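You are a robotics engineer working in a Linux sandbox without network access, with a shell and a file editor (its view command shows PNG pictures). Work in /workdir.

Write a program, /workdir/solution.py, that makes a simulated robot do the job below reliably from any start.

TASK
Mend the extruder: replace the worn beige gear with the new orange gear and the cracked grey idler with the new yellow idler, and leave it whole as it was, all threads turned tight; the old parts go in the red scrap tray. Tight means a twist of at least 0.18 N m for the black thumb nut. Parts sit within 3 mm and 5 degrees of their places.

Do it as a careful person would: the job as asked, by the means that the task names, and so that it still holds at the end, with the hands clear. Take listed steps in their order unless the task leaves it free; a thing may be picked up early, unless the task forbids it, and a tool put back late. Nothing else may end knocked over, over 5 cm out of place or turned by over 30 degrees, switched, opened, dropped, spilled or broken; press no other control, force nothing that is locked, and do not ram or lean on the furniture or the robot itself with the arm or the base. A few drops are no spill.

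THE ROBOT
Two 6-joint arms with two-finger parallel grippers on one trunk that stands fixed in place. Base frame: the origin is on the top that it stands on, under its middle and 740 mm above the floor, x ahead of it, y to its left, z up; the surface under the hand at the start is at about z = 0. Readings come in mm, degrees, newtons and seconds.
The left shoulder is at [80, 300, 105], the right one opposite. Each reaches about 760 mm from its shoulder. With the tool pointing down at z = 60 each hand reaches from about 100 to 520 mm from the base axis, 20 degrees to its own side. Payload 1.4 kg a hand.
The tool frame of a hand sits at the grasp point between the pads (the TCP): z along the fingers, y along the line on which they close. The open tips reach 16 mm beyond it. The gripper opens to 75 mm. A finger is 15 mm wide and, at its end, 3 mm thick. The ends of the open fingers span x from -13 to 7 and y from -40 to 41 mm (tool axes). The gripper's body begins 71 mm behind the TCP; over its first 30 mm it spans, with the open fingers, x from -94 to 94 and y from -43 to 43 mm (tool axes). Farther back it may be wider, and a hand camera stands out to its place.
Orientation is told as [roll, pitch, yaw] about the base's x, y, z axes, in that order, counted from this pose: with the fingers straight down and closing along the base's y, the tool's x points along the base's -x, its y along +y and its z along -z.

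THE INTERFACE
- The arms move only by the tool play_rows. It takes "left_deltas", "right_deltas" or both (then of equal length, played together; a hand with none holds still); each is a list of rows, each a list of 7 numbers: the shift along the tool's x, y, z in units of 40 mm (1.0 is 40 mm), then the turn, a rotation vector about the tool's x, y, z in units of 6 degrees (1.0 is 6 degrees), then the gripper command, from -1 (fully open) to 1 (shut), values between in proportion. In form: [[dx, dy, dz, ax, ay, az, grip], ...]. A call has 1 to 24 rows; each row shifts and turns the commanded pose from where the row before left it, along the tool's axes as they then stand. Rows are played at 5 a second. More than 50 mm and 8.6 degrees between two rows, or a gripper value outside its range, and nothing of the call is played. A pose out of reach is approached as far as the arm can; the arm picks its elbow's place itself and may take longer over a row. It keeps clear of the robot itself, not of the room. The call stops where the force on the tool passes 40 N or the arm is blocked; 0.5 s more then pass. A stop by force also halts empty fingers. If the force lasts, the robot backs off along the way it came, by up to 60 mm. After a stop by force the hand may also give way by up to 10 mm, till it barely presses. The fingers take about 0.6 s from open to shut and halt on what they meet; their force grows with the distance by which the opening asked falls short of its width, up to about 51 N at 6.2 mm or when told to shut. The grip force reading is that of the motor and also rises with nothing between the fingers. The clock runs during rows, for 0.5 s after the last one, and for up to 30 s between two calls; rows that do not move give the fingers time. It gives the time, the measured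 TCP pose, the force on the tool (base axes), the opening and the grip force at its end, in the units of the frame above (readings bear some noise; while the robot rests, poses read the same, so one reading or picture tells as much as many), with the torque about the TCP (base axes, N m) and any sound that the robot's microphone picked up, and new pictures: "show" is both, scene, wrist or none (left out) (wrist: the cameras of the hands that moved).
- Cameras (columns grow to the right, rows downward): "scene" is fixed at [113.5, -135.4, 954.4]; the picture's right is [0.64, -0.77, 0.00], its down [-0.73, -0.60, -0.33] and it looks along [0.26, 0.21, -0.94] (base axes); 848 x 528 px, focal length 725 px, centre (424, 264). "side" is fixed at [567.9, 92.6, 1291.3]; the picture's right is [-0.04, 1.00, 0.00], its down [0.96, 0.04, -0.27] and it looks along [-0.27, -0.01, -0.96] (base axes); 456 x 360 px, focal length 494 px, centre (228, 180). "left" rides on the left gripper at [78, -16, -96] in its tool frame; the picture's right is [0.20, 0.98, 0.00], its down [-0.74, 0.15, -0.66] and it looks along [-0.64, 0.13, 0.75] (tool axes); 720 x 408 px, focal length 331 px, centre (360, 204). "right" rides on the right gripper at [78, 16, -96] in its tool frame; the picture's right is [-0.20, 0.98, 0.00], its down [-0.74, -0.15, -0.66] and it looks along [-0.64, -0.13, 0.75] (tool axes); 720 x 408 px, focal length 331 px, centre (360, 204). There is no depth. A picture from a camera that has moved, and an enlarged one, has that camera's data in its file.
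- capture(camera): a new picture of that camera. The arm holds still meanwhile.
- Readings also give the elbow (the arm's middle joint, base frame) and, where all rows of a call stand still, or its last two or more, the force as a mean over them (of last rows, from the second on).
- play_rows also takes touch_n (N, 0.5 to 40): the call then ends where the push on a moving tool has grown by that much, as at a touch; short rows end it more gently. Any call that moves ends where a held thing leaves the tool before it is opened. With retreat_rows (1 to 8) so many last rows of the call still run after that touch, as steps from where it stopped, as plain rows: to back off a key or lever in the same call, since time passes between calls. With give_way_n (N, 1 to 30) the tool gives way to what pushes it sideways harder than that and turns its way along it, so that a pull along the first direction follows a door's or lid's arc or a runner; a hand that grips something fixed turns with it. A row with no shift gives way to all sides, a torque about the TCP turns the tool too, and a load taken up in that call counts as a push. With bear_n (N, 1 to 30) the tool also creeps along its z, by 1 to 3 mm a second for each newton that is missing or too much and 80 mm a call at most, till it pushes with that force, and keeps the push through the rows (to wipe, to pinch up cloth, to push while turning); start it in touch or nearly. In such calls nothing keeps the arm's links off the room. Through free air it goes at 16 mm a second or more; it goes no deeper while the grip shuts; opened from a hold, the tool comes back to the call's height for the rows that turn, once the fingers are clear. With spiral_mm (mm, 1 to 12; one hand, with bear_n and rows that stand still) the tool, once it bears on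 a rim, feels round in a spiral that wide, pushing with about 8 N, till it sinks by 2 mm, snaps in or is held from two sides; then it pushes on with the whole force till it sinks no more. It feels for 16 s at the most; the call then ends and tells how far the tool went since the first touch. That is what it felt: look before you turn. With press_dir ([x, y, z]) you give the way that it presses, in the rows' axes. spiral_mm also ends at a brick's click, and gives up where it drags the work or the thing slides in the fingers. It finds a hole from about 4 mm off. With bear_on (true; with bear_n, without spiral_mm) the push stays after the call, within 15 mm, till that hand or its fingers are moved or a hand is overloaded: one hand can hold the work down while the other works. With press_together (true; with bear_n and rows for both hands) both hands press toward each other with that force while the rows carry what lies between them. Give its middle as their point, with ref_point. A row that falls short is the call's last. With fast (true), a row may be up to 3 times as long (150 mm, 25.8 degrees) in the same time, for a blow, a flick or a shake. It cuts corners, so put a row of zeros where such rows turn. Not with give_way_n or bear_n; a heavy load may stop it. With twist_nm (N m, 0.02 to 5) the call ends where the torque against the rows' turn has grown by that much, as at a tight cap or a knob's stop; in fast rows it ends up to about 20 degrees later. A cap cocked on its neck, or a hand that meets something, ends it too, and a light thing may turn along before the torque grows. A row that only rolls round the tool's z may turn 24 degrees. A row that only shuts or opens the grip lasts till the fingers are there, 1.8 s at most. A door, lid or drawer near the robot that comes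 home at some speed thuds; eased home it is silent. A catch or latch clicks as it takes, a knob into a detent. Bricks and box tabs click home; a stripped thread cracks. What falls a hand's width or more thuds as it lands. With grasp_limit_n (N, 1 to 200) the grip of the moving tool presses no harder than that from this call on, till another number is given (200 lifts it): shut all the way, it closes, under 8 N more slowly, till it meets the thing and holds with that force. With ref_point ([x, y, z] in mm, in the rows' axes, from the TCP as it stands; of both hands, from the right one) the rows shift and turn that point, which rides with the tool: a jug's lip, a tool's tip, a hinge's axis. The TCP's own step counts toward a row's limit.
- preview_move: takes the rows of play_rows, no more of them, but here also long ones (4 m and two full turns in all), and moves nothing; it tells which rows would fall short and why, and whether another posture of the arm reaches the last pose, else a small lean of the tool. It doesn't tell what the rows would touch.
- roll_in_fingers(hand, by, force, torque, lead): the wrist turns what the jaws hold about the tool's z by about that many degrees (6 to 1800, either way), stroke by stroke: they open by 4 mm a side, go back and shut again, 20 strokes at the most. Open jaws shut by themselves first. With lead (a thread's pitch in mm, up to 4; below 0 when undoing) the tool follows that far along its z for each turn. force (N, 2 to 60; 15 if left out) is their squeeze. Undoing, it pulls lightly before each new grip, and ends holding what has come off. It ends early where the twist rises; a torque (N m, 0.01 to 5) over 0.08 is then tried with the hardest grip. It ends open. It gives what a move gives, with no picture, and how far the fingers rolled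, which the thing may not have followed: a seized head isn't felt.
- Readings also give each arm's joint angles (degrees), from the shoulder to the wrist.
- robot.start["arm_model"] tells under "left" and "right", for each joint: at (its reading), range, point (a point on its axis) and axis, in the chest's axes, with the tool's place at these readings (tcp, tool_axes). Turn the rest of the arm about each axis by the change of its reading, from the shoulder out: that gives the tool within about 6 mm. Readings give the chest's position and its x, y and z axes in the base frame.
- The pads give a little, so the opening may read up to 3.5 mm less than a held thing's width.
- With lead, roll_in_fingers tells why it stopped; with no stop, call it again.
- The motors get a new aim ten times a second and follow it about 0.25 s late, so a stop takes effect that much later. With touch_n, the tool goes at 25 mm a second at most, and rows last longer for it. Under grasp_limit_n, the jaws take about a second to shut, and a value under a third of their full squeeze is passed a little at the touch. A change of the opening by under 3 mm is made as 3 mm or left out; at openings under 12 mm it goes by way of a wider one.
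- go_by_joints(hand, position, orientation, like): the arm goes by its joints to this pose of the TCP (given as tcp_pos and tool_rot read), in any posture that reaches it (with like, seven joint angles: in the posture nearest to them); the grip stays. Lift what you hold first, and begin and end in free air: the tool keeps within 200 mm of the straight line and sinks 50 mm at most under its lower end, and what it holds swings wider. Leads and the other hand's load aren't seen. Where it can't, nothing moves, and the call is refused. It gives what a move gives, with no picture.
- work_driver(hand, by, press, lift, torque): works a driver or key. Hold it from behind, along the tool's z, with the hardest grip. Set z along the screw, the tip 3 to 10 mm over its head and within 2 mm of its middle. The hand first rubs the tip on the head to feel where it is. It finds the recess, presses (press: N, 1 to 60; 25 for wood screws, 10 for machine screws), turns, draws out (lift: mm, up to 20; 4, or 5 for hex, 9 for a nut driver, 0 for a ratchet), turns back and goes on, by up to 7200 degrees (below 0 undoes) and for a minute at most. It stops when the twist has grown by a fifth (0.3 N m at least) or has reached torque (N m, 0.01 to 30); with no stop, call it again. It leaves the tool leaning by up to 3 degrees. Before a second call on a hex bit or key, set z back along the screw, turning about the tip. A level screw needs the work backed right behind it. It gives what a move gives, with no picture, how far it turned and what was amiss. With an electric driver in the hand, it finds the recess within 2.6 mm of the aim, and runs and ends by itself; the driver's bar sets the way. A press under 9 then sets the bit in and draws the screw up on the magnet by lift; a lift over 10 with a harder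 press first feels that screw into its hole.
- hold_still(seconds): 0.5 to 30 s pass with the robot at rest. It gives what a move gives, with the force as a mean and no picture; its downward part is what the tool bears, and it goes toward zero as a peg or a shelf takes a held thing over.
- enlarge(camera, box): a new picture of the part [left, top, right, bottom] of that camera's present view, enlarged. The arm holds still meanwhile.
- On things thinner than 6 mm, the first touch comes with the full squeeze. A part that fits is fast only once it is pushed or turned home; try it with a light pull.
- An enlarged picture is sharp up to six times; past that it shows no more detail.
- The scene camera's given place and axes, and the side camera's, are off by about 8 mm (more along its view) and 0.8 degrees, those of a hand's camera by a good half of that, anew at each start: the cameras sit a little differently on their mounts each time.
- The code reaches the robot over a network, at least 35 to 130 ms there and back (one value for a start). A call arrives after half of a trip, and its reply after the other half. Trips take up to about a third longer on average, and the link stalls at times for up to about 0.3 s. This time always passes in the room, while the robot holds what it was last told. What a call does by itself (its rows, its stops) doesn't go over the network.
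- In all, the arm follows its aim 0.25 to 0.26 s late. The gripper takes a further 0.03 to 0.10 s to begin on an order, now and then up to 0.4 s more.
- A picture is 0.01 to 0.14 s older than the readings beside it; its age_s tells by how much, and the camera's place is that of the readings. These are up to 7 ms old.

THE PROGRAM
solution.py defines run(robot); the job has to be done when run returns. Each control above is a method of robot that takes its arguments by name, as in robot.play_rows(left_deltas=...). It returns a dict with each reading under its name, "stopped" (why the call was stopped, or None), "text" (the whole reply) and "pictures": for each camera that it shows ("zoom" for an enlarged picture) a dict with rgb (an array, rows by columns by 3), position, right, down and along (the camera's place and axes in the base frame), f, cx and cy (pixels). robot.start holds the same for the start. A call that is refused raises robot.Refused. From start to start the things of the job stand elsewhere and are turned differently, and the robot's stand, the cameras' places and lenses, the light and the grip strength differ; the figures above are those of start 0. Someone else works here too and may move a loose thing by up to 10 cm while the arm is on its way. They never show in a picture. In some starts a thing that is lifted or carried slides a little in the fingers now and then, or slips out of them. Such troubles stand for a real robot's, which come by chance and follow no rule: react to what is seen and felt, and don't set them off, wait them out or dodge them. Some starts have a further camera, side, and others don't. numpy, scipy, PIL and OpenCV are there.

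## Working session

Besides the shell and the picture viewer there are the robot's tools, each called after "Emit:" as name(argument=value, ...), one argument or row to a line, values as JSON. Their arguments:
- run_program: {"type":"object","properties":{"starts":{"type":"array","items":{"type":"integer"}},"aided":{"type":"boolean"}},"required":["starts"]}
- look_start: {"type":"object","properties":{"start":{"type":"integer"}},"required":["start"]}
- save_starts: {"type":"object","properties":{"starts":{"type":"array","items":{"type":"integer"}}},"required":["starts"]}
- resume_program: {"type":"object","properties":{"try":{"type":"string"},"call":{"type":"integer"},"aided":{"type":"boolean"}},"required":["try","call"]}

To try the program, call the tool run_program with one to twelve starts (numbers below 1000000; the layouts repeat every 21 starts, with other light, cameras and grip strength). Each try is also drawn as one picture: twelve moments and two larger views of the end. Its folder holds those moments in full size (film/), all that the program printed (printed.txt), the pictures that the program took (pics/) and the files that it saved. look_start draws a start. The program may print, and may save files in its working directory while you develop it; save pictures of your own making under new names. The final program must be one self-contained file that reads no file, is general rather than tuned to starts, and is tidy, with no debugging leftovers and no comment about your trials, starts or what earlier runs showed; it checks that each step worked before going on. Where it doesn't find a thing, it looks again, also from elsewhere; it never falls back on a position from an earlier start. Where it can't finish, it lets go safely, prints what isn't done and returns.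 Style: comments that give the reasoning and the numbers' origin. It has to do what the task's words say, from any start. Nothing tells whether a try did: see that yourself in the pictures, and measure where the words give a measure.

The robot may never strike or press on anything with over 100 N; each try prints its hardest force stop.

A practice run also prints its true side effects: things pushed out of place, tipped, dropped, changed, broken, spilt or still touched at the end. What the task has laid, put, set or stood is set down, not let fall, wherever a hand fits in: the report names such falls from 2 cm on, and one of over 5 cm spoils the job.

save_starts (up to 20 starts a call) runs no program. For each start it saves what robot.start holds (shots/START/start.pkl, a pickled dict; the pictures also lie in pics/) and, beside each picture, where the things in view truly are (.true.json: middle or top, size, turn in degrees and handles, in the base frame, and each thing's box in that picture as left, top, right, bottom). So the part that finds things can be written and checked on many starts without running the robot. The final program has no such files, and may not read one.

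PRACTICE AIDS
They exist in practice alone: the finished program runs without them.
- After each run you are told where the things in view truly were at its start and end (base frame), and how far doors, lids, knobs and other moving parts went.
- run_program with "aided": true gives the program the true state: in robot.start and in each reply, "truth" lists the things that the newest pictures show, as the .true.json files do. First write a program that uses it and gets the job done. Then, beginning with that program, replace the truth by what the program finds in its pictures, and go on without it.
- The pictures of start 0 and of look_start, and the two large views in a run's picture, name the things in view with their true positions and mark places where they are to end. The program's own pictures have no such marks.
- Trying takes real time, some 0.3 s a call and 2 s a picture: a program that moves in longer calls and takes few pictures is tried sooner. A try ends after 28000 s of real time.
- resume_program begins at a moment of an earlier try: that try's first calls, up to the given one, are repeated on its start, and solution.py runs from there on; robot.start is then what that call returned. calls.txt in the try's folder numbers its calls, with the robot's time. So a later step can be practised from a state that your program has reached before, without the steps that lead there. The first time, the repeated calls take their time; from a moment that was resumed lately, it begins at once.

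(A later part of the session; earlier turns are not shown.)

```bash
cd /workdir && cat src/parts.py src/arm.py
```

```text
from see import *  # DEV


# ------------------------------------------------------------------------------------------------
# The things of the job, measured from pictures. The extruder's origin is on the table under its
# shaft, with y toward the idler's pins. A loose part has these axes too, and its origin on its
# underside.
# ------------------------------------------------------------------------------------------------

def both(make):
    return [make(side) for side in (-1, 1)]


FRAME = [box(GREY, (-50, 50), (-78, 58), (0, 5), 0.5, step=4),
         *[cylinder(BLACK, x, y, 4.25, (5, 7), weight=0.6) for x in (-43, 43) for y in (-70.5, 50.5)],
         *[box(METAL, (-36, 36), y, (5, 44), 1, 0.4, 4) for y in ((38, 46), (-68, -60))],
         box(METAL, (-21, 21), (-56, -14), (10, 44), weight=0),                     # motor
         box(TEAL, (-38, 38), (-70, 48), (44, 54), 2, step=3),                      # deck
         cylinder(METAL, 0, -35, 11, (55, 65), weight=0),                           # pinion
         cylinder(TEAL, 0, -54, 5, (54, 80), weight=0.5),                           # post
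         *both(lambda side: cylinder(TEAL, 24 * side, 30, 6, (54, 67), weight=0.5)),
         *both(lambda side: cylinder(METAL, 24 * side, 30, 3, (67, 92), 0.8)),      # pins
         cylinder(METAL, 0, 0, 4, (54, 80)), cylinder(METAL, 0, 0, 3, (80, 101), 0.5)]

TRAY = [box(RED, (-84, 84), (-49, 49), (0, 24), 2, step=5)]
TRAY_WALLS = Shape(([*both(lambda side: box(RED, sorted((78 * side, 84 * side)), (-49, 49), (0, 24))),
                     *both(lambda side: box(RED, (-84, 84), sorted((43 * side, 49 * side)), (0, 24)))], (0, 0, 0)))
TRAY_FLOOR = 4.0


def gear_solids(colour):
    return [cylinder(colour, 0, 0, 26, (0, 10)), cylinder(METAL, 0, 0, 10, (10, 24)), hole(0, 0, 4.25, 24)]


def idler_solids(colour):
    return [box(colour, (-33, 33), (-8, 8), (0, 13), 1.2, step=2),
            box(colour, (-4.3, 4.3), (-13.7, -7), (10.5, 13), 0.4, step=1.5),       # the roller's tab
            cylinder(METAL, 0, -10, 8, (3, 10), weight=0.7), hole(0, -10, 2.4, 13),
            *both(lambda side: hole(24 * side, 0, 3.5, 13))]


COVER = [box(TEAL, (-14, 14), (-60, 20), (0, 8), 1, step=2), box(TEAL, (-32, 32), (20, 40), (0, 8), 1, step=2),
         hole(0, 0, 3.8, 8), *both(lambda side: hole(24 * side, 30, 3.8, 8))]

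NUT = [cylinder(BLACK, 0, 0, 12.7, (4, 13)), cylinder(BLACK, 0, 0, 7, (0, 4), weight=0.3), hole(0, 0, 3, 13, 0.5)]

# A finger's outline in the tool's axes: z, how far it reaches back along x, and its thickness.
FINGER = [(16, -6.7, 2.3), (13, -9.7, 3.0), (4, -19.1, 4.7), (-6, -27.2, 6.15), (-18, -37.1, 10.1),
          (-30, -46.7, 15.3), (-42, -82, 20.2), (-52, -95, 24.3)]


def hand_shape(opening):
    solids = [box(BLACK, (-97, 7), (-62, 62), (-110, -54), weight=0, step=12)]
    for side in (-1, 1):
        levels = [oblong((back, 6.2), side * (opening / 2 + np.array([0.04 * (16 - z), thick])), z)
                  for z, back, thick in FINGER]
        solids += [prism(BLACK, low, high, step=1.5, ends=high is levels[0])
                   for high, low in zip(levels, levels[1:])]
    return Shape((solids, (0, 0, 0)))
from parts import *  # DEV


# ------------------------------------------------------------------------------------------------
# The left arm. All moves are planned in joint angles, where its friction and its errors live.
# ------------------------------------------------------------------------------------------------

class Trouble(Exception):
    """A step didn't come out as it should; it may be tried again."""


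class Slipped(Trouble):
    """The part has left the fingers."""


JOINTS = [0, 1, 3, 4, 5, 6]   # the third of the seven angles that are read is always zero
OPEN = 75.0


def tool_reading(reply):
    R = Rotation.from_euler('xyz', reply['left_tool_rot'], degrees=True).as_matrix()
    return pose(reply['left_tcp_pos'], R @ DOWN)


class Chain:
    """Kinematics by the joint axes that the robot tells."""

    def __init__(self, start):
        model, chest = start['arm_model']['left'], np.array(start['chest position'])
        self.at = np.array(model['at'])[JOINTS]
        self.low, self.high = np.array(model['range'])[JOINTS].T
        self.points, self.axes = np.array(model['point'])[JOINTS] + chest, unit(np.array(model['axis'])[JOINTS])
        self.tool = pose(model['tcp'] + chest, Rotation.from_matrix(np.array(model['tool_axes']).T).as_matrix())
        self.base = self.points[0] * [1, 1, 0]

    def frames(self, q):
        T, points, axes = np.eye(4), [], []
        for p, a, angle in zip(self.points, self.axes, q - self.at):
            points.append(apply(T, p))
            axes.append(T[:3, :3] @ a)
            R = rotvec(a * angle)
            T = T @ pose(p - R @ p, R)
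        return T @ self.tool, np.array(points), np.array(axes)

    def fk(self, q):
        return self.frames(q)[0]

    def ik(self, T, q=None):
        if q is None:   # begin with the elbow up and the arm pointing at the place
            bearing = np.degrees(np.arctan2(*(T[:3, 3] - self.base)[1::-1]))
            q = [-bearing, 15, 80, 75, 90, (bearing - yaw_of(T @ pose(R=DOWN)) + 180) % 360 - 180]
        q = np.array(q, float)
        for _ in range(30):
            now, points, axes = self.frames(q)
            miss = np.r_[T[:3, 3] - now[:3, 3], turn_of(T @ inv(now))]
            if np.abs(miss).max() < 0.003:
                q[5] = (q[5] + 180) % 360 - 180
                return q
            J = np.vstack([np.radians(np.cross(axes, now[:3, 3] - points)).T, axes.T])
            step = np.linalg.solve(J.T @ J + 1e-4 * np.eye(6), J.T @ miss)
            q += step * min(1.0, 20 / np.abs(step).max())
        return None

    def margin(self, q):
        return -99.0 if q is None else min((q - self.low).min(), (self.high - q).min())


class Arm:
    # Each joint trails its aim by up to a degree. An approach that always turns the joints the same
    # way (that of a descent) and ends slowly leaves the same lag each time, so it can be allowed for.
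    BACK = np.array([1.5, 1.5, 2.5, -2.5, 1.5, 1.5])
    FRICTION = np.array([0.5, 0.5, 0.9, 0.6, 0.55, 0.55])
    RAMP = [1, 1, 0.8, 0.6, 0.4, 0.3, 0.2, 0.1, 0]
    TRAVEL_HEIGHT = 155.0   # a held part then passes 25 mm over the extruder's stud

    def __init__(self, robot):
        self.robot, self.chain = robot, Chain(robot.start)
        self.error = np.zeros(8)   # what the six joints truly differ from their readings, and two sags
        self.lag = np.sign(self.BACK) * self.FRICTION
        self.grip, self.holding = -1.0, False
        self.note(robot.start)
        self.aim, self.aim_known = self.q.copy(), True

    def note(self, reply):
        self.reply, self.opening = reply, reply['left_gripper_width']
        angles = np.array(reply['left_joint angles'])[JOINTS]
        finer = self.chain.ik(tool_reading(reply), angles)
        self.q = angles if finer is None else finer

    def deviation(self, q, error):
        """Shoulder and elbow sag in proportion to how far out from them the wrist is."""
        points = self.chain.frames(q)[1]
        levers = np.linalg.norm((points[3] - points[1:3])[:, :2], axis=1) / 250 - 0.8
        return error[:6] + np.r_[0, error[6:8] * levers, 0, 0, 0]

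    def tool_at(self, q, error=None):
        return self.chain.fk(q + self.deviation(q, self.error if error is None else error))

    @property
    def tool(self):
        return self.tool_at(self.q)

    def joints_for(self, T, near=None):
        q = self.chain.ik(T, near)
        return None if q is None else q - self.deviation(q, self.error)

    def reach(self, T):
        q = self.joints_for(T)
        if self.chain.margin(q) < -25:
            raise Trouble('a place is out of reach')
        return q

    def play(self, aims, rest=1, **options):
        """Runs through the aims, in rows of up to 36 mm and 6 degrees, and rests."""
        rows, last = [], self.aim
        for aim in aims:
            aim = np.clip(aim, self.chain.low + 1, self.chain.high - 1)
            whole = nudge_between(self.chain.fk(last), self.chain.fk(aim))
            count = max(np.linalg.norm(whole[:3]) / 36, np.linalg.norm(whole[3:]) / 6, np.abs(aim - last).max() / 5)
            for q in np.linspace(last, aim, int(count) + 2)[1:]:
                step = nudge_between(self.chain.fk(last), self.chain.fk(q))
                rows.append([*(step[:3] / 40), *(step[3:] / 6), self.grip])
                last = q
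        rows += [[0] * 6 + [self.grip]] * rest
        self.aim = last
        for first in range(0, len(rows), 24):
            reply = self.robot.play_rows(left_deltas=rows[first:first + 24], **options)
            self.note(reply)
            say('  play', len(rows), self.q - self.aim, reply['left_force'], self.opening, reply['stopped'], extra(reply))  # DEV
            if reply['stopped'] or 'out of reach' in reply['text']:
                self.interrupted()
            if self.holding and self.opening < 6:
                self.holding = False
                raise Slipped('the part slipped out of the fingers')
            if reply['stopped'] or 'out of reach' in reply['text']:
                raise Trouble('the arm was stopped')

    def interrupted(self):
        """The robot has set the aim by itself, somewhere near the present pose."""
        self.aim, self.aim_known = self.q.copy(), False

    def set_opening(self, opening):
        self.grip = float(np.clip(1 - 2 * opening / OPEN, -1, 1))
        self.play([], rest=5)

    def line(self, shift, step=4.0):
        """Aims that carry the tool straight on from the present aim."""
        start, q, aims = self.chain.fk(self.aim), self.aim, []
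        for share in np.linspace(0, 1, int(np.linalg.norm(shift) / step) + 2)[1:]:
            q = self.chain.ik(pose(share * shift) @ start, q)
            if q is None:
                break
            aims.append(q)
        return aims

    def shift(self, shift, step=4.0):
        self.play(self.line(np.asarray(shift, float), step))

    def follow(self, poses, **options):
        """Along a path of close poses, with each joint's aim leading by its friction."""
        qs = np.array([self.reach(T) for T in poses])
        lead = self.FRICTION * (np.tanh(np.gradient(qs, axis=0) / 0.03) - np.sign(self.BACK))
        self.play(qs + self.lag + lead, **options)

    def rise(self):
        """Straight up to the travelling height, where the aim is made sure of again if need be."""
        height = self.TRAVEL_HEIGHT - self.tool[2, 3]
        if height > 10:
            self.shift(height * Z, 15)
        if not self.aim_known:
            q = np.clip(self.q, self.chain.low + 2, self.chain.high - 2)
            T = self.chain.fk(q)
            angles = Rotation.from_matrix(T[:3, :3] @ DOWN).as_euler('xyz', degrees=True)
            self.note(self.robot.go_by_joints(hand='left', position=T[:3, 3].tolist(), orientation=angles.tolist(),
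                                              like=np.insert(q, 2, 0).tolist()))
            say('  resync', self.q - q, self.reply['stopped'], extra(self.reply))  # DEV
            self.aim, self.aim_known = q, True

    def swing(self, q):
        """To joint angles high over the table. A long swing is made with the arm drawn in."""
        self.rise()
        aims = [q]
        if abs(q[0] - self.aim[0]) > 12:
            drawn_in = [[a[0], 5, 85, 85, 90, a[5]] if a[1] > 15 else a for a in (self.aim, q)]
            aims = [np.array(a, float) for a in drawn_in] + aims
        self.play(aims)

    def travel(self, T):
        """To the pose, from straight above."""
        height = max(self.TRAVEL_HEIGHT - T[2, 3], 0)
        self.swing(self.reach(raised(T, height)))
        steps = np.linspace(height, 0, int(height / 15) + 2)[1:]
        self.play([self.reach(raised(T, h)) + self.lag for h in steps if h > 18])

    def settle(self, T, onward=None):
        """The slow approach to a pose from 20 mm higher up. With onward, it runs on by that shift."""
        q = self.reach(T)
        aims = [q + self.lag - share * self.BACK for share in self.RAMP]
        if onward is not None:
            shares = np.linspace(0, 1, int(np.linalg.norm(onward) / 2.5) + 2)[1:]
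            aims += [self.reach(pose(share * onward) @ T) + self.lag for share in shares]
        self.play(aims)
        if onward is None and np.abs(q - self.q).max() < 2:
            self.lag += 0.8 * (q - self.q)
```

```bash
cd /workdir && cat src/bench.py
```

```text
from arm import *  # DEV


# ------------------------------------------------------------------------------------------------
# What is where on the bench, as the hand's camera finds it
# ------------------------------------------------------------------------------------------------

def grasp(y, tips, yaw, x=0.0):
    """The tool in a part's axes, pointing down, with the fingertips (16 mm past the TCP) at that height."""
    return pose((x, y, tips + 16)) @ spin(yaw) @ pose(R=DOWN)


class Part:
    """seat: its place in the extruder. entry: how far over the seat it meets the stud or the pins.
    grasps: (tool pose, width held, cost). A round part may lie and be held at any yaw."""

    def __init__(self, name, solids, colour, seat=(0, 0, 0), entry=0, grasps=(), is_round=False):
        self.name, self.solids, self.colour, self.shape = name, solids, colour, Shape((solids, (0, 0, 0)))
        self.seat, self.entry, self.grasps, self.is_round = pose(seat), entry, grasps, is_round
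        self.radius = np.linalg.norm((self.shape.points - self.shape.middle)[:, :2], axis=1).max()
        self.pose = None   # where it was last seen lying loose


def gear(name, colour):
    return Part(name, gear_solids(colour), colour, (0, 0, 55), 46, [(grasp(0, 12, -90), 20, 0)], True)


def idler(name, colour):
    # By its ends the fingers stay clear of the gear's hub, and a push goes evenly onto both pins.
    grasps = [(grasp(0, 3, -90), 66, 0), (grasp(0, 3, 90), 66, 1)]
    grasps += [(grasp(0, 3, yaw, x), 16, 4) for yaw, x in ((0, 17), (180, -17))]
    return Part(name, idler_solids(colour), colour, (0, 30, 67), 25, grasps)


class Look:
    """Views from one place, with the camera's pose and the hand as it stands in them."""

    def __init__(self, view, q, opening):
        self.views, self.q, self.hand = [view], q.copy(), hand_shape(opening)


class Bench:
    CELL, CORNER, CELLS = 5.0, np.array([-100.0, -350.0]), (180, 240)   # the map of the table
    PIVOT = np.array([0.0, 0.0, 75.0])   # the extruder's pose matters most round its shaft

    def __init__(self, robot, arm):
        self.robot, self.arm = robot, arm
        picture = robot.start['pictures']['left']
        axes = Rotation.from_matrix(np.array([picture[k] for k in ('right', 'down', 'along')]).T)
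        self.mount = inv(tool_reading(robot.start)) @ pose(picture['position'], axes.as_matrix())
        self.mat = 110 * MAT_COLOUR
        self.nut = Part('thumb nut', NUT, BLACK, (0, 0, 88), 13, [(grasp(0, 3, -90), 25.4, 0)], True)
        self.cover = Part('cover', COVER, TEAL, (0, 0, 80), 21,
                          [(grasp(9, 1.5, -90), 28, 0), (grasp(-12, 1.5, 90), 28, 2)])
        self.old_gear, self.new_gear = gear('old gear', BEIGE), gear('new gear', ORANGE)
        self.old_idler, self.new_idler = idler('old idler', GREY), idler('new idler', YELLOW)
        self.tray = Part('scrap tray', TRAY, RED)
        self.parts = [self.nut, self.cover, self.old_gear, self.new_gear, self.old_idler, self.new_idler]
        self.stack = [self.old_gear, self.old_idler, self.cover, self.nut]   # what sits on the extruder
        self.held, self.in_hand = None, None
        self.extruder, self.doubt = None, None
        self.room = self.leaflets = None

    # --- taking pictures

    def look(self, close_on=None):
        """A picture, and an enlarged one round the given points of the room."""
        view = View(self.robot.capture(camera='left')['pictures']['left'], self.mat)
        self.mat = view.mat
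        look = Look(view, self.arm.q, self.arm.opening)
        if close_on is not None:
            uv = view.project(apply(inv(self.camera(look)), close_on))
            size = view.size * np.clip((1.25 * np.ptp(uv, axis=0) / view.size).max(), 0.33, 0.6)
            corner = np.clip((uv.min(0) + uv.max(0) - size) / 2, 0, view.size - size)
            box = [int(v) for v in (*corner, *(corner + size))]
            look.views.append(View(self.robot.enlarge(camera='left', box=box)['pictures']['zoom'], self.mat))
        keep(self, look)  # DEV
        return look

    def camera(self, look):
        return self.arm.tool_at(look.q) @ self.mount

    def assembly(self):
        return Shape((FRAME, (0, 0, 0)), *[(part.solids, part.seat[:3, 3]) for part in self.stack])

    def others(self, look, but):
        """What may stand before or behind the thing `but`, in the camera's axes."""
        scene = [(look.hand, inv(self.mount))]
        if self.held and self.held is not but:
            scene.append((self.held.shape, inv(self.mount) @ self.in_hand))
        if but is not None and self.extruder is not None:
            scene.append((self.assembly(), inv(self.camera(look)) @ self.extruder))
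        return scene

    def fit(self, look, part, guess, spread):
        """Fits a part, or with None the extruder. Poses are in the room's axes."""
        shape, camera = part.shape if part else self.assembly(), self.camera(look)
        others = self.others(look, part)
        fit = Fit([(view, shape, others) for view in look.views], inv(camera) @ guess, spread,
                  None if part else self.PIVOT)
        fit.match, fit.area = colour_match(look.views[0], shape, fit.pose, part.colour if part else TEAL, others)
        shown(look, part, shape, fit, others)  # DEV
        fit.pose = camera @ fit.pose
        return fit

    # --- calibration

    def calibrate_camera(self):
        """The camera sits up to 9 mm off its told place; the open fingers show where it is."""
        look = self.look()
        fit = Fit([(look.views[0], look.hand, [])], inv(self.mount), [5, 4, 5, 0.25, 0.25, 0.25], self.mount[:3, 3])
        say('mount', nudge_between(inv(self.mount), fit.pose, self.mount[:3, 3]), fit.quality)  # DEV
        if fit.quality > 0.6:
            self.mount = inv(fit.pose)
        return fit.quality > 0.6

    def learn(self, look, fit):
        """The extruder is screwed down level, so each sight of it tells of the joints' errors (Kalman filter)."""
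        seen = inv(self.camera(look)) @ fit.pose
        if self.extruder is None:
            self.extruder = levelled(fit.pose)
            self.extruder[2, 3] = 0
            self.doubt = np.diag(np.array([1, 2, 2, 2, 2, 2, 0.7, 0.7, 40, 40, 2, 0.2, 0.2, 15]) ** 2)

        def expected(x):
            camera = self.arm.tool_at(look.q, self.arm.error + x[:8]) @ self.mount
            return nudge_between(seen, inv(camera) @ nudged(self.extruder, x[8:]), self.PIVOT)

        x = np.zeros(14)
        for _ in range(2):
            miss = expected(x)
            J = np.array([expected(x + 0.01 * e) - miss for e in np.eye(14)]).T * 100
            # Besides the picture's noise there is about 0.25 degrees of play in each joint.
            noise = np.linalg.inv(fit.information + 1e-3 * np.eye(6)) + 0.25 ** 2 * J[:, :6] @ J[:, :6].T
            noise += np.diag([0.7, 0.7, 0.7, 0.3, 0.3, 0.3]) ** 2
            gain = self.doubt @ J.T @ np.linalg.inv(J @ self.doubt @ J.T + noise)
            x = gain @ (J @ x - miss)
        say('  learn', expected(np.zeros(14)), '->', self.arm.error + x[:8], self.extruder[:3, 3])  # DEV
        self.arm.error += x[:8]
        self.extruder = nudged(self.extruder, x[8:])
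        self.doubt = (np.eye(14) - gain @ J) @ self.doubt
        return self.camera(look) @ seen

    def see_extruder(self, look, spread=(3, 3, 3, 0.8, 0.8, 0.8)):
        """The extruder's pose as it shows from here, which is what counts for a move from here."""
        for widen in (1, 3):
            fit = self.fit(look, None, self.extruder, widen * np.array(spread))
            if fit.quality > 0.4 and fit.samples > 80:
                return self.learn(look, fit)
        return None

    # --- finding things

    def blobs(self, look, colour):
        view = look.views[0]
        mask = cv2.morphologyEx((view.colours == colour).astype(np.uint8), cv2.MORPH_OPEN, np.ones((3, 3)))
        count, labels = cv2.connectedComponents(cv2.dilate(mask, np.ones((7, 7))))
        for k in range(1, count):
            uv = np.argwhere((labels == k) & (mask > 0))[:, ::-1]
            if len(uv) > 60:
                yield uv

    def overlap(self, look, shape, T, colour, blob):
        """How well a pose (in the camera) covers a blob, and the pixels from its middle to the blob's."""
        view = look.views[0]
        uv = np.r_[np.clip(view.project(apply(T, shape.points)), 0, view.size - 1), blob]
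        grid = np.stack(np.meshgrid(*np.linspace(uv.min(0), uv.max(0), 26).T), -1).reshape(-1, 2)
        grid = grid[np.isinf(first_hit([(look.hand, inv(self.mount))], view.rays(grid), 1.0)[0])]
        expected, found = first_hit([(shape, T)], view.rays(grid))[1] == colour, view.colour_at(grid) == colour
        if not expected.any() or not found.any():
            return 0.0, np.zeros(2)
        return (expected & found).sum() / (expected | found).sum(), grid[found].mean(0) - grid[expected].mean(0)

    def detect(self, look, part, near=None):
        """The best match for a part (None: the extruder) anywhere in the picture: (score, fit) or None."""
        view, camera, found = look.views[0], self.camera(look), []
        shape, colour = (part.shape, part.colour) if part else (self.assembly(), TEAL)
        height = shape.middle[2] + 4 if part else 60
        extent = np.ptp(shape.points, axis=0)

        def on_table(uv):
            ray = camera[:3, :3] @ view.rays(uv)
            return camera[:3, 3] + ray * (height - camera[2, 3]) / min(ray[2], -0.05)

        for blob in self.blobs(look, colour):
            middle = on_table(blob.mean(0))
            area = len(blob) * (apply(inv(camera), middle)[2] / view.f) ** 2
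            if not 0.15 < area / (extent[0] * extent[1]) < 2.5 or np.linalg.norm(middle - self.arm.chain.base) > 620:
                continue
            if near is not None and np.linalg.norm((middle - near)[:2]) > 160:
                continue
            guesses = []
            for yaw in [0] if part and part.is_round else range(0, 360, 15):
                T = pose(middle) @ spin(yaw) @ pose(-np.r_[shape.middle[:2], height - (4 if part else 0)])
                T[:3, 3] += on_table(blob.mean(0) + self.overlap(look, shape, inv(camera) @ T, colour, blob)[1]) - middle
                guesses.append((self.overlap(look, shape, inv(camera) @ T, colour, blob)[0], T))
            tilt = 12 if part else 3
            for cover, T in sorted(guesses, key=lambda g: -g[0])[:4]:
                if cover > 0.3:
                    fit = self.fit(look, part, T, [7, 7, 10, tilt, tilt, 8])
                    cover = self.overlap(look, shape, inv(camera) @ fit.pose, colour, blob)[0]
                    found.append((fit.quality * cover * min(1, fit.area * area / len(blob) / (0.35 * extent[0] * extent[1])), fit))
        return max(found, key=lambda f: f[0], default=(0, None))

    # --- the map

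    def draw_map(self, looks):
        """From the survey: how far each spot is from anything but bare mat, and from the leaflets."""
        cells = np.stack(np.meshgrid(*map(np.arange, self.CELLS), indexing='ij'), -1) * self.CELL + self.CORNER
        cells = np.dstack([cells, 0 * cells[..., 0]]).reshape(-1, 3)
        votes, paper = np.zeros(len(cells)), np.zeros(self.CELLS, np.uint8)
        for look in looks:
            view, p = look.views[0], apply(inv(self.camera(look)), cells)
            shows = view.holds(view.project(p)) & (p[:, 2] > 50)
            shows[shows] = np.isinf(first_hit(self.others(look, None), p[shows] / p[shows, 2:], 3.0)[0])
            colour = np.where(shows, view.colour_at(view.project(p)), -1)
            votes += np.where(colour == MAT, 1.5, np.where(shows, -1, 0))
            # Paper is a pale patch that, with its drawings filled in, is larger than any pale thing that lies flat.
            pale = np.isin(colour, (WHITE, BEIGE)).reshape(self.CELLS).astype(np.uint8)
            bare = np.isin(colour, (MAT, WOOD, RED)).reshape(self.CELLS)
            pale = cv2.morphologyEx(pale, cv2.MORPH_CLOSE, np.ones((25, 25))) * ~bare
            pale = cv2.morphologyEx(cv2.morphologyEx(pale, cv2.MORPH_CLOSE, np.ones((3, 3))), cv2.MORPH_OPEN, np.ones((7, 7)))
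            count, labels, stats, _ = cv2.connectedComponentsWithStats(pale)
            paper |= np.isin(labels, [k for k in range(1, count) if stats[k, 4] * self.CELL ** 2 > 35000])

        def distance(mask):
            return cv2.distanceTransform(mask.astype(np.uint8), cv2.DIST_L2, 5) * self.CELL

        self.room = distance(cv2.medianBlur((votes.reshape(self.CELLS) > 0).astype(np.uint8), 3))
        self.leaflets = distance(paper == 0) - distance(paper)

    def from_map(self, table, points):
        i, j = np.clip(np.round((points[:, :2] - self.CORNER) / self.CELL).astype(int), 0, np.array(self.CELLS) - 1).T
        return table[i, j]
```

```bash
cd /workdir && cat src/job.py; cat src/dbg.py; cat build.py
```

```text
from bench import *  # DEV


# ------------------------------------------------------------------------------------------------
# The job
# ------------------------------------------------------------------------------------------------

# Joints 2 to 6 for looking round, with the camera 320 mm up; the others show what the first hides.
SURVEYS = [(-20, 100, 85, 105, -60), (-10, 90, 85, 105, -75), (-30, 110, 85, 105, -60)]
HOVER = 25.0   # over a grasp, the fingertips are then at least 12 mm above the part
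CAMERA_BODY = box(BLACK, (60, 97), (-36, 4), (-116, -76), step=20).edges[:, 0]


class Job:
    def __init__(self, robot):
        self.robot, self.arm = robot, Arm(robot)
        self.bench = Bench(robot, self.arm)
        self.surveys = 0

    # --- choosing poses

    def clearance(self, T, opening, but):
        """The least gap between the hand at T and what stands on the bench, other than the part `but`."""
        bench = self.bench
        hand = apply(T, np.r_[hand_shape(opening).points[::5], CAMERA_BODY])
        # The leaflets lean back by 27 degrees; 20 are counted on.
        gaps = [bench.from_map(bench.leaflets, hand - np.outer(hand[:, 2], 0.36 * X)) - 5,
                np.linalg.norm(hand[:, :2], axis=1) - 65,                            # the robot's mast
                np.linalg.norm((hand - self.arm.chain.base)[:, :2], axis=1) - 50]    # the arm's foot
        things = [(bench.assembly(), bench.extruder), (TRAY_WALLS, bench.tray.pose)]
        things += [(part.shape, part.pose) for part in bench.parts if part is not but]
        gaps += [shape.distance(apply(inv(at), hand)) for shape, at in things if at is not None]
        return min(gap.min() for gap in gaps)

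    def strain(self, T, opening, but=None):
        """A cost for being near the joints' limits or near other things; inf where it can't be done."""
        margin = min(self.arm.chain.margin(self.arm.joints_for(raised(T, h))) for h in (0, min(HOVER, max(130 - T[2, 3], 0))))
        if margin < 2:
            return np.inf
        gap = 20 if opening is None else self.clearance(T, opening, but)
        return np.inf if gap < -3 else max(0, 8 - margin) + max(0, 12 - gap) * 0.7

    def cheapest(self, options, opening, but=None):
        """Of options (cost, tool pose, anything), the one of least cost and strain."""
        best, least = None, np.inf
        for option in sorted(options, key=lambda o: o[0]):
            if option[0] >= least:
                break
            total = option[0] + self.strain(option[1], opening(option) if callable(opening) else opening, but)
            if total < least:
                best, least = option, total
        return best

    def at_seat(self, part, in_hand, extruder):
        """The tool's pose with the held part in its seat, or None if the arm can't get there."""
        options = []
        for yaw in (0, 90, -90, 180) if part.is_round else (0,):
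            options.append((abs(yaw) / 30, extruder @ part.seat @ spin(yaw) @ inv(in_hand), yaw))
        return self.cheapest(options, None)

    # --- finding things

    def survey(self):
        posture = SURVEYS[self.surveys % len(SURVEYS)]
        self.surveys += 1
        self.arm.swing(np.array([self.arm.aim[0], *posture]))
        self.arm.set_opening(3)
        looks = []
        for bearing in np.linspace(-75, 75, 6) * (1 if self.arm.aim[0] < 0 else -1):
            self.arm.play([np.array([bearing, *posture])], rest=2)
            looks.append(self.bench.look())
        return looks

    def best_sight(self, looks, part):
        QUIET[0] = True  # DEV
        score, look, fit = max(((s, look, fit) for look in looks for s, fit in [self.bench.detect(look, part)]),
                               key=lambda found: found[0])
        QUIET[0] = False  # DEV
        say('sight', part and part.name, score, fit and fit.pose[:3, 3], fit and (yaw_of(fit.pose), tilt_of(fit.pose)))  # DEV
        return (look, fit) if score > 0.4 else (None, None)

    def take_stock(self):
        """Finds the extruder, the tray and the spares, and calibrates the camera and the arm."""
        arm, bench = self.arm, self.bench
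        arm.play([np.array([0, 0, 85, 84, 90, 0])])   # back from the leaflet, which may stand close
        for bearing in (0, -30, 30):
            arm.play([np.array([bearing, *SURVEYS[0]])], rest=2)
            if bench.calibrate_camera():
                break
        looks = []
        for _ in SURVEYS:
            looks += self.survey()
            look, fit = self.best_sight(looks, None)
            if fit:
                break
        else:
            raise Trouble('the extruder was not found')
        bench.learn(look, fit)
        for other in looks:
            if other is not look:
                bench.see_extruder(other, (8, 8, 8, 2, 2, 2))
        bench.draw_map(looks)
        # Near sights with the wrist turned different ways tell the joints' errors apart.
        arm.set_opening(OPEN)
        for wrist in (-80, 0, 80):
            T = self.over_stud(115, wrist)
            if self.strain(T, OPEN) < np.inf:
                arm.travel(T)
                arm.settle(T)
                bench.see_extruder(bench.look(), (8, 8, 8, 2, 2, 2))
        bench.draw_map(looks)
        for part in (bench.tray, bench.new_gear, bench.new_idler):
            fit = self.best_sight(looks, part)[1]
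            part.pose = fit and fit.pose

    def look_down_on(self, part):
        """Goes over where the part was last seen and looks for it there."""
        middle = apply(part.pose, part.shape.middle)
        options = [(abs((yaw - yaw_of(self.arm.tool @ pose(R=DOWN)) + 180) % 360 - 180) / 90,
                    pose(middle * [1, 1, 0]) @ grasp(0, 118, yaw)) for yaw in range(0, 360, 30)]
        choice = self.cheapest(options, OPEN, part)
        if choice is None:
            return None
        self.arm.travel(choice[1])
        self.arm.set_opening(OPEN)
        self.arm.settle(choice[1])
        score, fit = self.bench.detect(self.bench.look(), part, middle)
        say('down on', part.name, score, fit and fit.pose[:3, 3], fit and (yaw_of(fit.pose), tilt_of(fit.pose)))  # DEV
        return fit.pose if score > 0.4 else None

    def find(self, part):
        """A loose thing may have been moved since it was seen; if it isn't near, the bench is searched."""
        for _ in range(len(SURVEYS) + 1):
            if part.pose is not None:
                part.pose = self.look_down_on(part)
                if part.pose is not None:
                    return
            fit = self.best_sight(self.survey(), part)[1]
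            part.pose = fit and fit.pose
        raise Trouble(f'the {part.name} was not found')

    # --- taking a part

    def choose_grasp(self, part, T, to_seat):
        """The grasp of a part at T: (cost, tool pose, grasp in the part's axes, width, yaw of a round part)."""
        options = []
        for G, width, cost in part.grasps:
            if to_seat and self.at_seat(part, inv(G), self.bench.extruder) is None:
                cost += 5   # it would have to be laid down and taken anew
            for yaw in range(0, 360, 15) if part.is_round else (0,):
                tool = T @ spin(yaw) @ G
                away = abs((yaw_of(tool @ pose(R=DOWN)) - yaw_of(self.arm.tool @ pose(R=DOWN)) + 180) % 360 - 180)
                options.append((cost + part.is_round * away / 90, tool, G, width, yaw))
        choice = self.cheapest(options, lambda option: min(option[3] + 16, OPEN), part)
        if choice is None:
            raise Trouble(f'there is no room to grasp the {part.name}')
        return choice

    def reach_for(self, part, to_seat=False):
        """Brings the open fingers round the part. Gives the grasp and its width."""
        arm, bench = self.arm, self.bench
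        seated = part in bench.stack
        if seated:
            G, width, _ = min(part.grasps, key=lambda g: g[2] + self.strain(bench.extruder @ part.seat @ g[0], None))
            T = bench.extruder @ part.seat
        else:
            self.find(part)
            _, _, G, width, yaw = self.choose_grasp(part, part.pose, to_seat)
            T = part.pose @ spin(yaw)
        back = pose((0, 0, -HOVER))
        arm.travel(T @ G @ back)
        arm.set_opening(min(width + 16, OPEN))
        for _ in range(5):
            arm.settle(T @ G @ back)
            look = bench.look(apply(T, part.shape.points))
            if seated:
                extruder = bench.see_extruder(look)
                if extruder is None:
                    raise Trouble('the extruder does not look as it should')
                T = extruder @ part.seat
            else:
                fit = bench.fit(look, part, T, [4, 4, 4, 4, 4, 0.01 if part.is_round else 4])
                if fit.quality < 0.45 or fit.match < 0.6:
                    raise Trouble(f'the {part.name} is not where it was')
                T = part.pose = fit.pose if tilt_of(fit.pose) > 5 else levelled(fit.pose)
            miss = nudge_between(T @ G @ back, arm.tool)
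            say('  hover miss', miss)  # DEV
            if np.abs(miss[:2]).max() < 1.5 and np.abs(miss[2:]).max() < 2.5:
                break
        arm.settle(T @ G @ back, onward=HOVER * (T @ G)[:3, 2])
        miss = nudge_between(T @ G, arm.tool)
        say('  grasp miss', miss)  # DEV
        return G, width

    def take(self, part, to_seat=False):
        arm, bench = self.arm, self.bench
        G, width = self.reach_for(part, to_seat)
        arm.set_opening(0)
        say('  width', arm.opening)  # DEV
        if not width - 5 < arm.opening < width + 3:
            raise Trouble(f'the fingers did not close on the {part.name}')
        self.lift_off(part, G)

    def lift_off(self, part, G):
        arm, bench = self.arm, self.bench
        arm.holding, bench.held, bench.in_hand = True, part, inv(G)
        if part in bench.stack:
            bench.stack.remove(part)
            arm.shift((part.entry + 6) * Z, 3)
        else:
            arm.shift(25 * Z)
        arm.rise()
        part.pose = None
        self.check_hold(bench.look(apply(arm.tool @ bench.in_hand, part.shape.points)))

    def check_hold(self, look):
        """How the part sits in the fingers. They centre and square it, but it can slide and swivel between them."""
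        bench, part = self.bench, self.bench.held
        across = np.abs(bench.in_hand[1, :3])
        spread = np.r_[4 - 3.2 * across, 1.2 + 5 * across]
        if part.is_round:
            spread[5] = 0.01
        tool = self.arm.tool_at(look.q)
        fit = bench.fit(look, part, tool @ bench.in_hand, spread)
        if fit.quality > 0.4:
            bench.in_hand = inv(tool) @ fit.pose
        say('  in hand', part.name, bench.in_hand[:3, 3], turn_of(bench.in_hand @ part.grasps[0][0]))  # DEV
        return fit.quality > 0.4

    # --- laying a part down

    def let_go(self):
        arm, bench = self.arm, self.bench
        arm.holding, bench.held = False, None
        arm.set_opening(min(arm.opening + 16, OPEN))
        arm.shift(-HOVER * arm.tool[:3, 2])

    def set_down(self, T):
        """Lowers the held part till it stands, with the tool near T, and lets go."""
        arm, bench, part = self.arm, self.bench, self.bench.held
        arm.settle(raised(T, 8), onward=-12 * Z)
        for _ in range(4):
            # Once the part stands, the arm stays behind its aim.
            behind = (arm.tool - arm.tool_at(arm.aim - arm.lag))[2, 3]
            say('  set down', behind, arm.tool[2, 3] - T[2, 3])  # DEV
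            if behind > 3:
                break
            arm.shift(-4 * Z, 2)
        arm.shift(max(behind - 2, 0) * Z)
        part.pose = levelled(arm.tool @ bench.in_hand)
        self.let_go()

    def lay_aside(self):
        """Onto bare mat near the extruder, turned so that it can be taken up for its seat."""
        arm, bench, part = self.arm, self.bench, self.bench.held
        cells = np.argwhere(bench.room[::2, ::2] > part.radius + 12) * 2
        spots = np.c_[cells * bench.CELL + bench.CORNER, np.zeros(len(cells))]
        room = bench.room[tuple(cells.T)]
        for other in bench.parts:
            if other.pose is not None:
                gap = np.linalg.norm((spots - apply(other.pose, other.shape.middle))[:, :2], axis=1) - other.radius
                room = np.minimum(room, gap)
        out = np.linalg.norm(spots - arm.chain.base, axis=1)
        costs = (np.linalg.norm(spots - bench.extruder[:3, 3], axis=1) / 100 + np.abs(out - 260) / 60
                 + np.maximum(part.radius + 35 - room, 0) / 8)
        options = []
        for k in np.argsort(costs)[:40]:
            if room[k] > part.radius + 12:
                for yaw in range(-180, 180, 30):
                    lying = pose(spots[k]) @ spin(yaw_of(bench.extruder) + yaw) @ pose(-part.shape.middle * [1, 1, 0])
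                    options.append((costs[k] + abs(yaw) / 90, lying @ inv(bench.in_hand)))
        choice = self.cheapest(options, min(arm.opening + 16, OPEN), part)
        if choice is None:
            raise Trouble(f'there is no room to lay the {part.name} down')
        say('aside', part.name, choice[0], choice[1][:3, 3])  # DEV
        arm.travel(raised(choice[1], 8))
        self.set_down(choice[1])

    def scrap(self, part, x):
        arm, bench = self.arm, self.bench
        self.find(bench.tray)
        tray = levelled(bench.tray.pose)
        tray = tray @ spin(180 * (tray[0, 0] < 0))
        tray[2, 3] = 0
        bench.tray.pose = tray
        self.take(part)
        options = [(abs(yaw) / 90, tray @ pose((x, 0, TRAY_FLOOR)) @ spin(yaw) @ inv(bench.in_hand))
                   for yaw in range(-180, 180, 30 if part.is_round else 180)]
        choice = self.cheapest(options, min(arm.opening + 16, OPEN), part)
        if choice is None:
            raise Trouble(f'the {part.name} can not be brought into the tray')
        arm.travel(raised(choice[1], 8))
        self.set_down(choice[1])
        bench.look(apply(part.pose, part.shape.points))  # DEV

    # --- fitting a part

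    def line_up(self, part, height):
        """Hovers with the part over its seat till the camera shows them in line. Gives the seated tool pose."""
        arm, bench = self.arm, self.bench
        _, T, yaw = self.at_seat(part, bench.in_hand, bench.extruder)
        arm.travel(raised(T, height))
        for _ in range(6):
            arm.settle(raised(T, height))
            look = bench.look(apply(arm.tool @ bench.in_hand, part.shape.points))
            self.check_hold(look)
            extruder = bench.see_extruder(look, (2, 2, 2, 0.6, 0.6, 0.6))
            if extruder is None:
                raise Trouble('the extruder does not look as it should')
            seat = extruder @ part.seat @ spin(yaw)
            T = seat @ inv(bench.in_hand)
            miss = nudge_between(raised(seat, height), arm.tool @ bench.in_hand)
            say('  line miss', miss)  # DEV
            if np.abs(miss[:2]).max() < 0.5 and np.abs(miss[3:]).max() < 1.0:
                break
        return T

    def push_on(self, part):
        arm, bench = self.arm, self.bench
        height = part.entry + 4
        T = self.line_up(part, height)
        arm.settle(raised(T, height), onward=-12 * Z)
        aimed = height - 12
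        for _ in range(12):
            now = arm.tool[2, 3] - T[2, 3]
            say('  push', aimed, now, nudge_between(T, arm.tool), arm.reply['left_force'])  # DEV
            if now - aimed > 8 or aimed < -3:
                break
            step = min(8, aimed + 4)
            arm.shift(-step * Z, 2)
            aimed -= step
        look = bench.look(apply(arm.tool @ bench.in_hand, part.shape.points))  # DEV
        self.check_hold(look)  # DEV
        e = bench.see_extruder(look)  # DEV
        say('  seated', e is not None and nudge_between(e @ part.seat, arm.tool @ bench.in_hand))  # DEV
        return now

    def install(self, part):
        arm, bench = self.arm, self.bench
        self.take(part, True)
        if self.at_seat(part, bench.in_hand, bench.extruder) is None:
            self.lay_aside()
            self.take(part, True)
        for _ in range(3):
            now = self.push_on(part)
            if now < 2.5 or part is bench.nut:
                break
            arm.shift((part.entry + 10 - now) * Z)
        else:
            raise Trouble(f'the {part.name} does not go on')
        if part is bench.nut:
            arm.holding = False
        self.let_go()
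        bench.stack.append(part)
        bench.see_extruder(bench.look(apply(bench.extruder @ part.seat, part.shape.points)))

    # --- the nut

    def over_stud(self, tips, wrist):
        """The tool on the stud's axis, with the fingertips at that height and the last joint near that angle."""
        extruder = self.bench.extruder
        bearing = np.degrees(np.arctan2(*(extruder[:3, 3] - self.arm.chain.base)[1::-1]))
        return extruder @ grasp(0, tips, bearing - wrist - yaw_of(extruder))

    def stroke(self, tips, wrist, step=4.0, **options):
        n = int(abs(wrist[1] - wrist[0]) / step) + 1
        self.arm.follow([self.over_stud(*a) for a in zip(np.linspace(*tips, n), np.linspace(*wrist, n))], **options)
        say('  stroke', nudge_between(self.over_stud(tips[1], wrist[1]), self.arm.tool), self.arm.reply['left_ft_torque'])  # DEV

    def tips(self):
        return apply(inv(self.bench.extruder) @ self.arm.tool, 16 * Z)[2]

    def unscrew(self):
        arm, bench = self.arm, self.bench
        arm.set_opening(40)
        tips = 91.0
        T = self.over_stud(tips + HOVER, 90)
        arm.travel(T)
        for _ in range(2):
            arm.settle(T)
            bench.see_extruder(bench.look())
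            T = self.over_stud(tips + HOVER, 90)
        arm.settle(T, onward=-HOVER * Z)
        for k in range(24):
            arm.set_opening(0)
            say('  gripped', arm.opening, nudge_between(self.over_stud(tips, 90), arm.tool))  # DEV
            self.stroke((tips, tips + 0.75), (90, -90))
            before = self.tips()
            arm.shift(10 * Z, 2.5)
            say('  pull', k, before, self.tips(), arm.reply['left_force'], arm.opening)  # DEV
            if self.tips() - before > 5:
                break
            arm.shift(-10 * Z)
            arm.set_opening(40)
            look = bench.look(apply(bench.extruder @ bench.nut.seat, bench.nut.shape.points))
            say('  TRUTH', [(t['centre'], t['yaw']) for t in self.robot.capture(camera='left').get('truth', []) if 'black thumb' in t['name']])  # DEV
            bench.stack.remove(bench.nut)
            e = bench.see_extruder(look)
            fit = bench.fit(look, bench.nut, raised(e @ bench.nut.seat, tips - 91), [.2, .2, 2, .1, .1, .01])
            bench.stack.append(bench.nut)
            tips = 3 + (inv(e) @ fit.pose)[2, 3]
            say('  nut up', tips - 91)
            self.stroke((tips, tips), (-90, 90), 6)
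        bench.in_hand = inv(bench.nut.grasps[0][0])
        self.lift_off(bench.nut, bench.nut.grasps[0][0])

    def mend(self):
        bench = self.bench
        self.take_stock()
        self.unscrew()
        self.lay_aside()
        self.take(bench.cover)
        self.lay_aside()
        self.scrap(bench.old_idler, 28)
        self.scrap(bench.old_gear, -44)
        for part in (bench.new_gear, bench.new_idler, bench.cover, bench.nut):
            self.install(part)
        self.arm.rise()


def run(robot):
    try:
        Job(robot).mend()
    except Trouble as trouble:
        print('Not done:', trouble)
import pickle, time
np.set_printoptions(suppress=True,precision=2,linewidth=200)
_LOG=open('log.txt','w'); _N=[0]; QUIET=[False]
def _f(a): return f'{a:.2f}' if isinstance(a,(float,np.floating)) else str(a)
def say(*a):
    print(*map(_f,a),file=_LOG,flush=True)
def extra(reply):
    return ' | '.join(l for l in reply['text'].split('\n') if l and not l.startswith(('time','left_','right_','chest','left j','right j','truth','picture')))[:700]
def keep(bench,look):
    _N[0]+=1; look.n=_N[0]
    say('LOOK',look.n,'t',bench.arm.reply.get('time'),'tcp',bench.arm.tool[:3,3])
    pickle.dump(dict(views=[(v.rgb.astype(np.uint8),v.f,v.centre,v.mat) for v in look.views],q=look.q,opening=bench.arm.opening,camera=bench.camera(look),mount=bench.mount,
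        extruder=bench.extruder,stack=[p.name for p in bench.stack],held=bench.held and bench.held.name,in_hand=bench.in_hand,poses={p.name:p.pose for p in bench.parts},error=bench.arm.error.copy()),open(f'look{look.n:03d}.pkl','wb'))
def shown(look,part,shape,fit,others):
    if QUIET[0]: return
    say('  fit',getattr(look,'n',0),part.name if part else 'extruder',f'q {fit.quality:.2f} n {fit.samples} match {fit.match:.2f} area {fit.area:.0f}',nudge_between(fit.guess,fit.pose,fit.pivot))
    best=look.__dict__.setdefault('best',{}); k=part.name if part else 'extruder'
    if k not in best or fit.quality>best[k][0]: best[k]=(fit.quality,fit.pose)
    pickle.dump(best,open(f'fits{getattr(look,"n",0):03d}.pkl','wb'))
import sys,re
final='final' in sys.argv
out=[]
for n in ['head','geo','shapes','see','parts','arm','bench','job']+([] if final else ['dbg'])+[a for a in sys.argv[1:] if a!='final']:
    for l in open(f'/workdir/src/{n}.py'):
        if l.rstrip().endswith('# DEV') and (final or l.startswith('from ')): continue
        out.append(l)
open('/workdir/solution.py','w').write(''.join(out))
```

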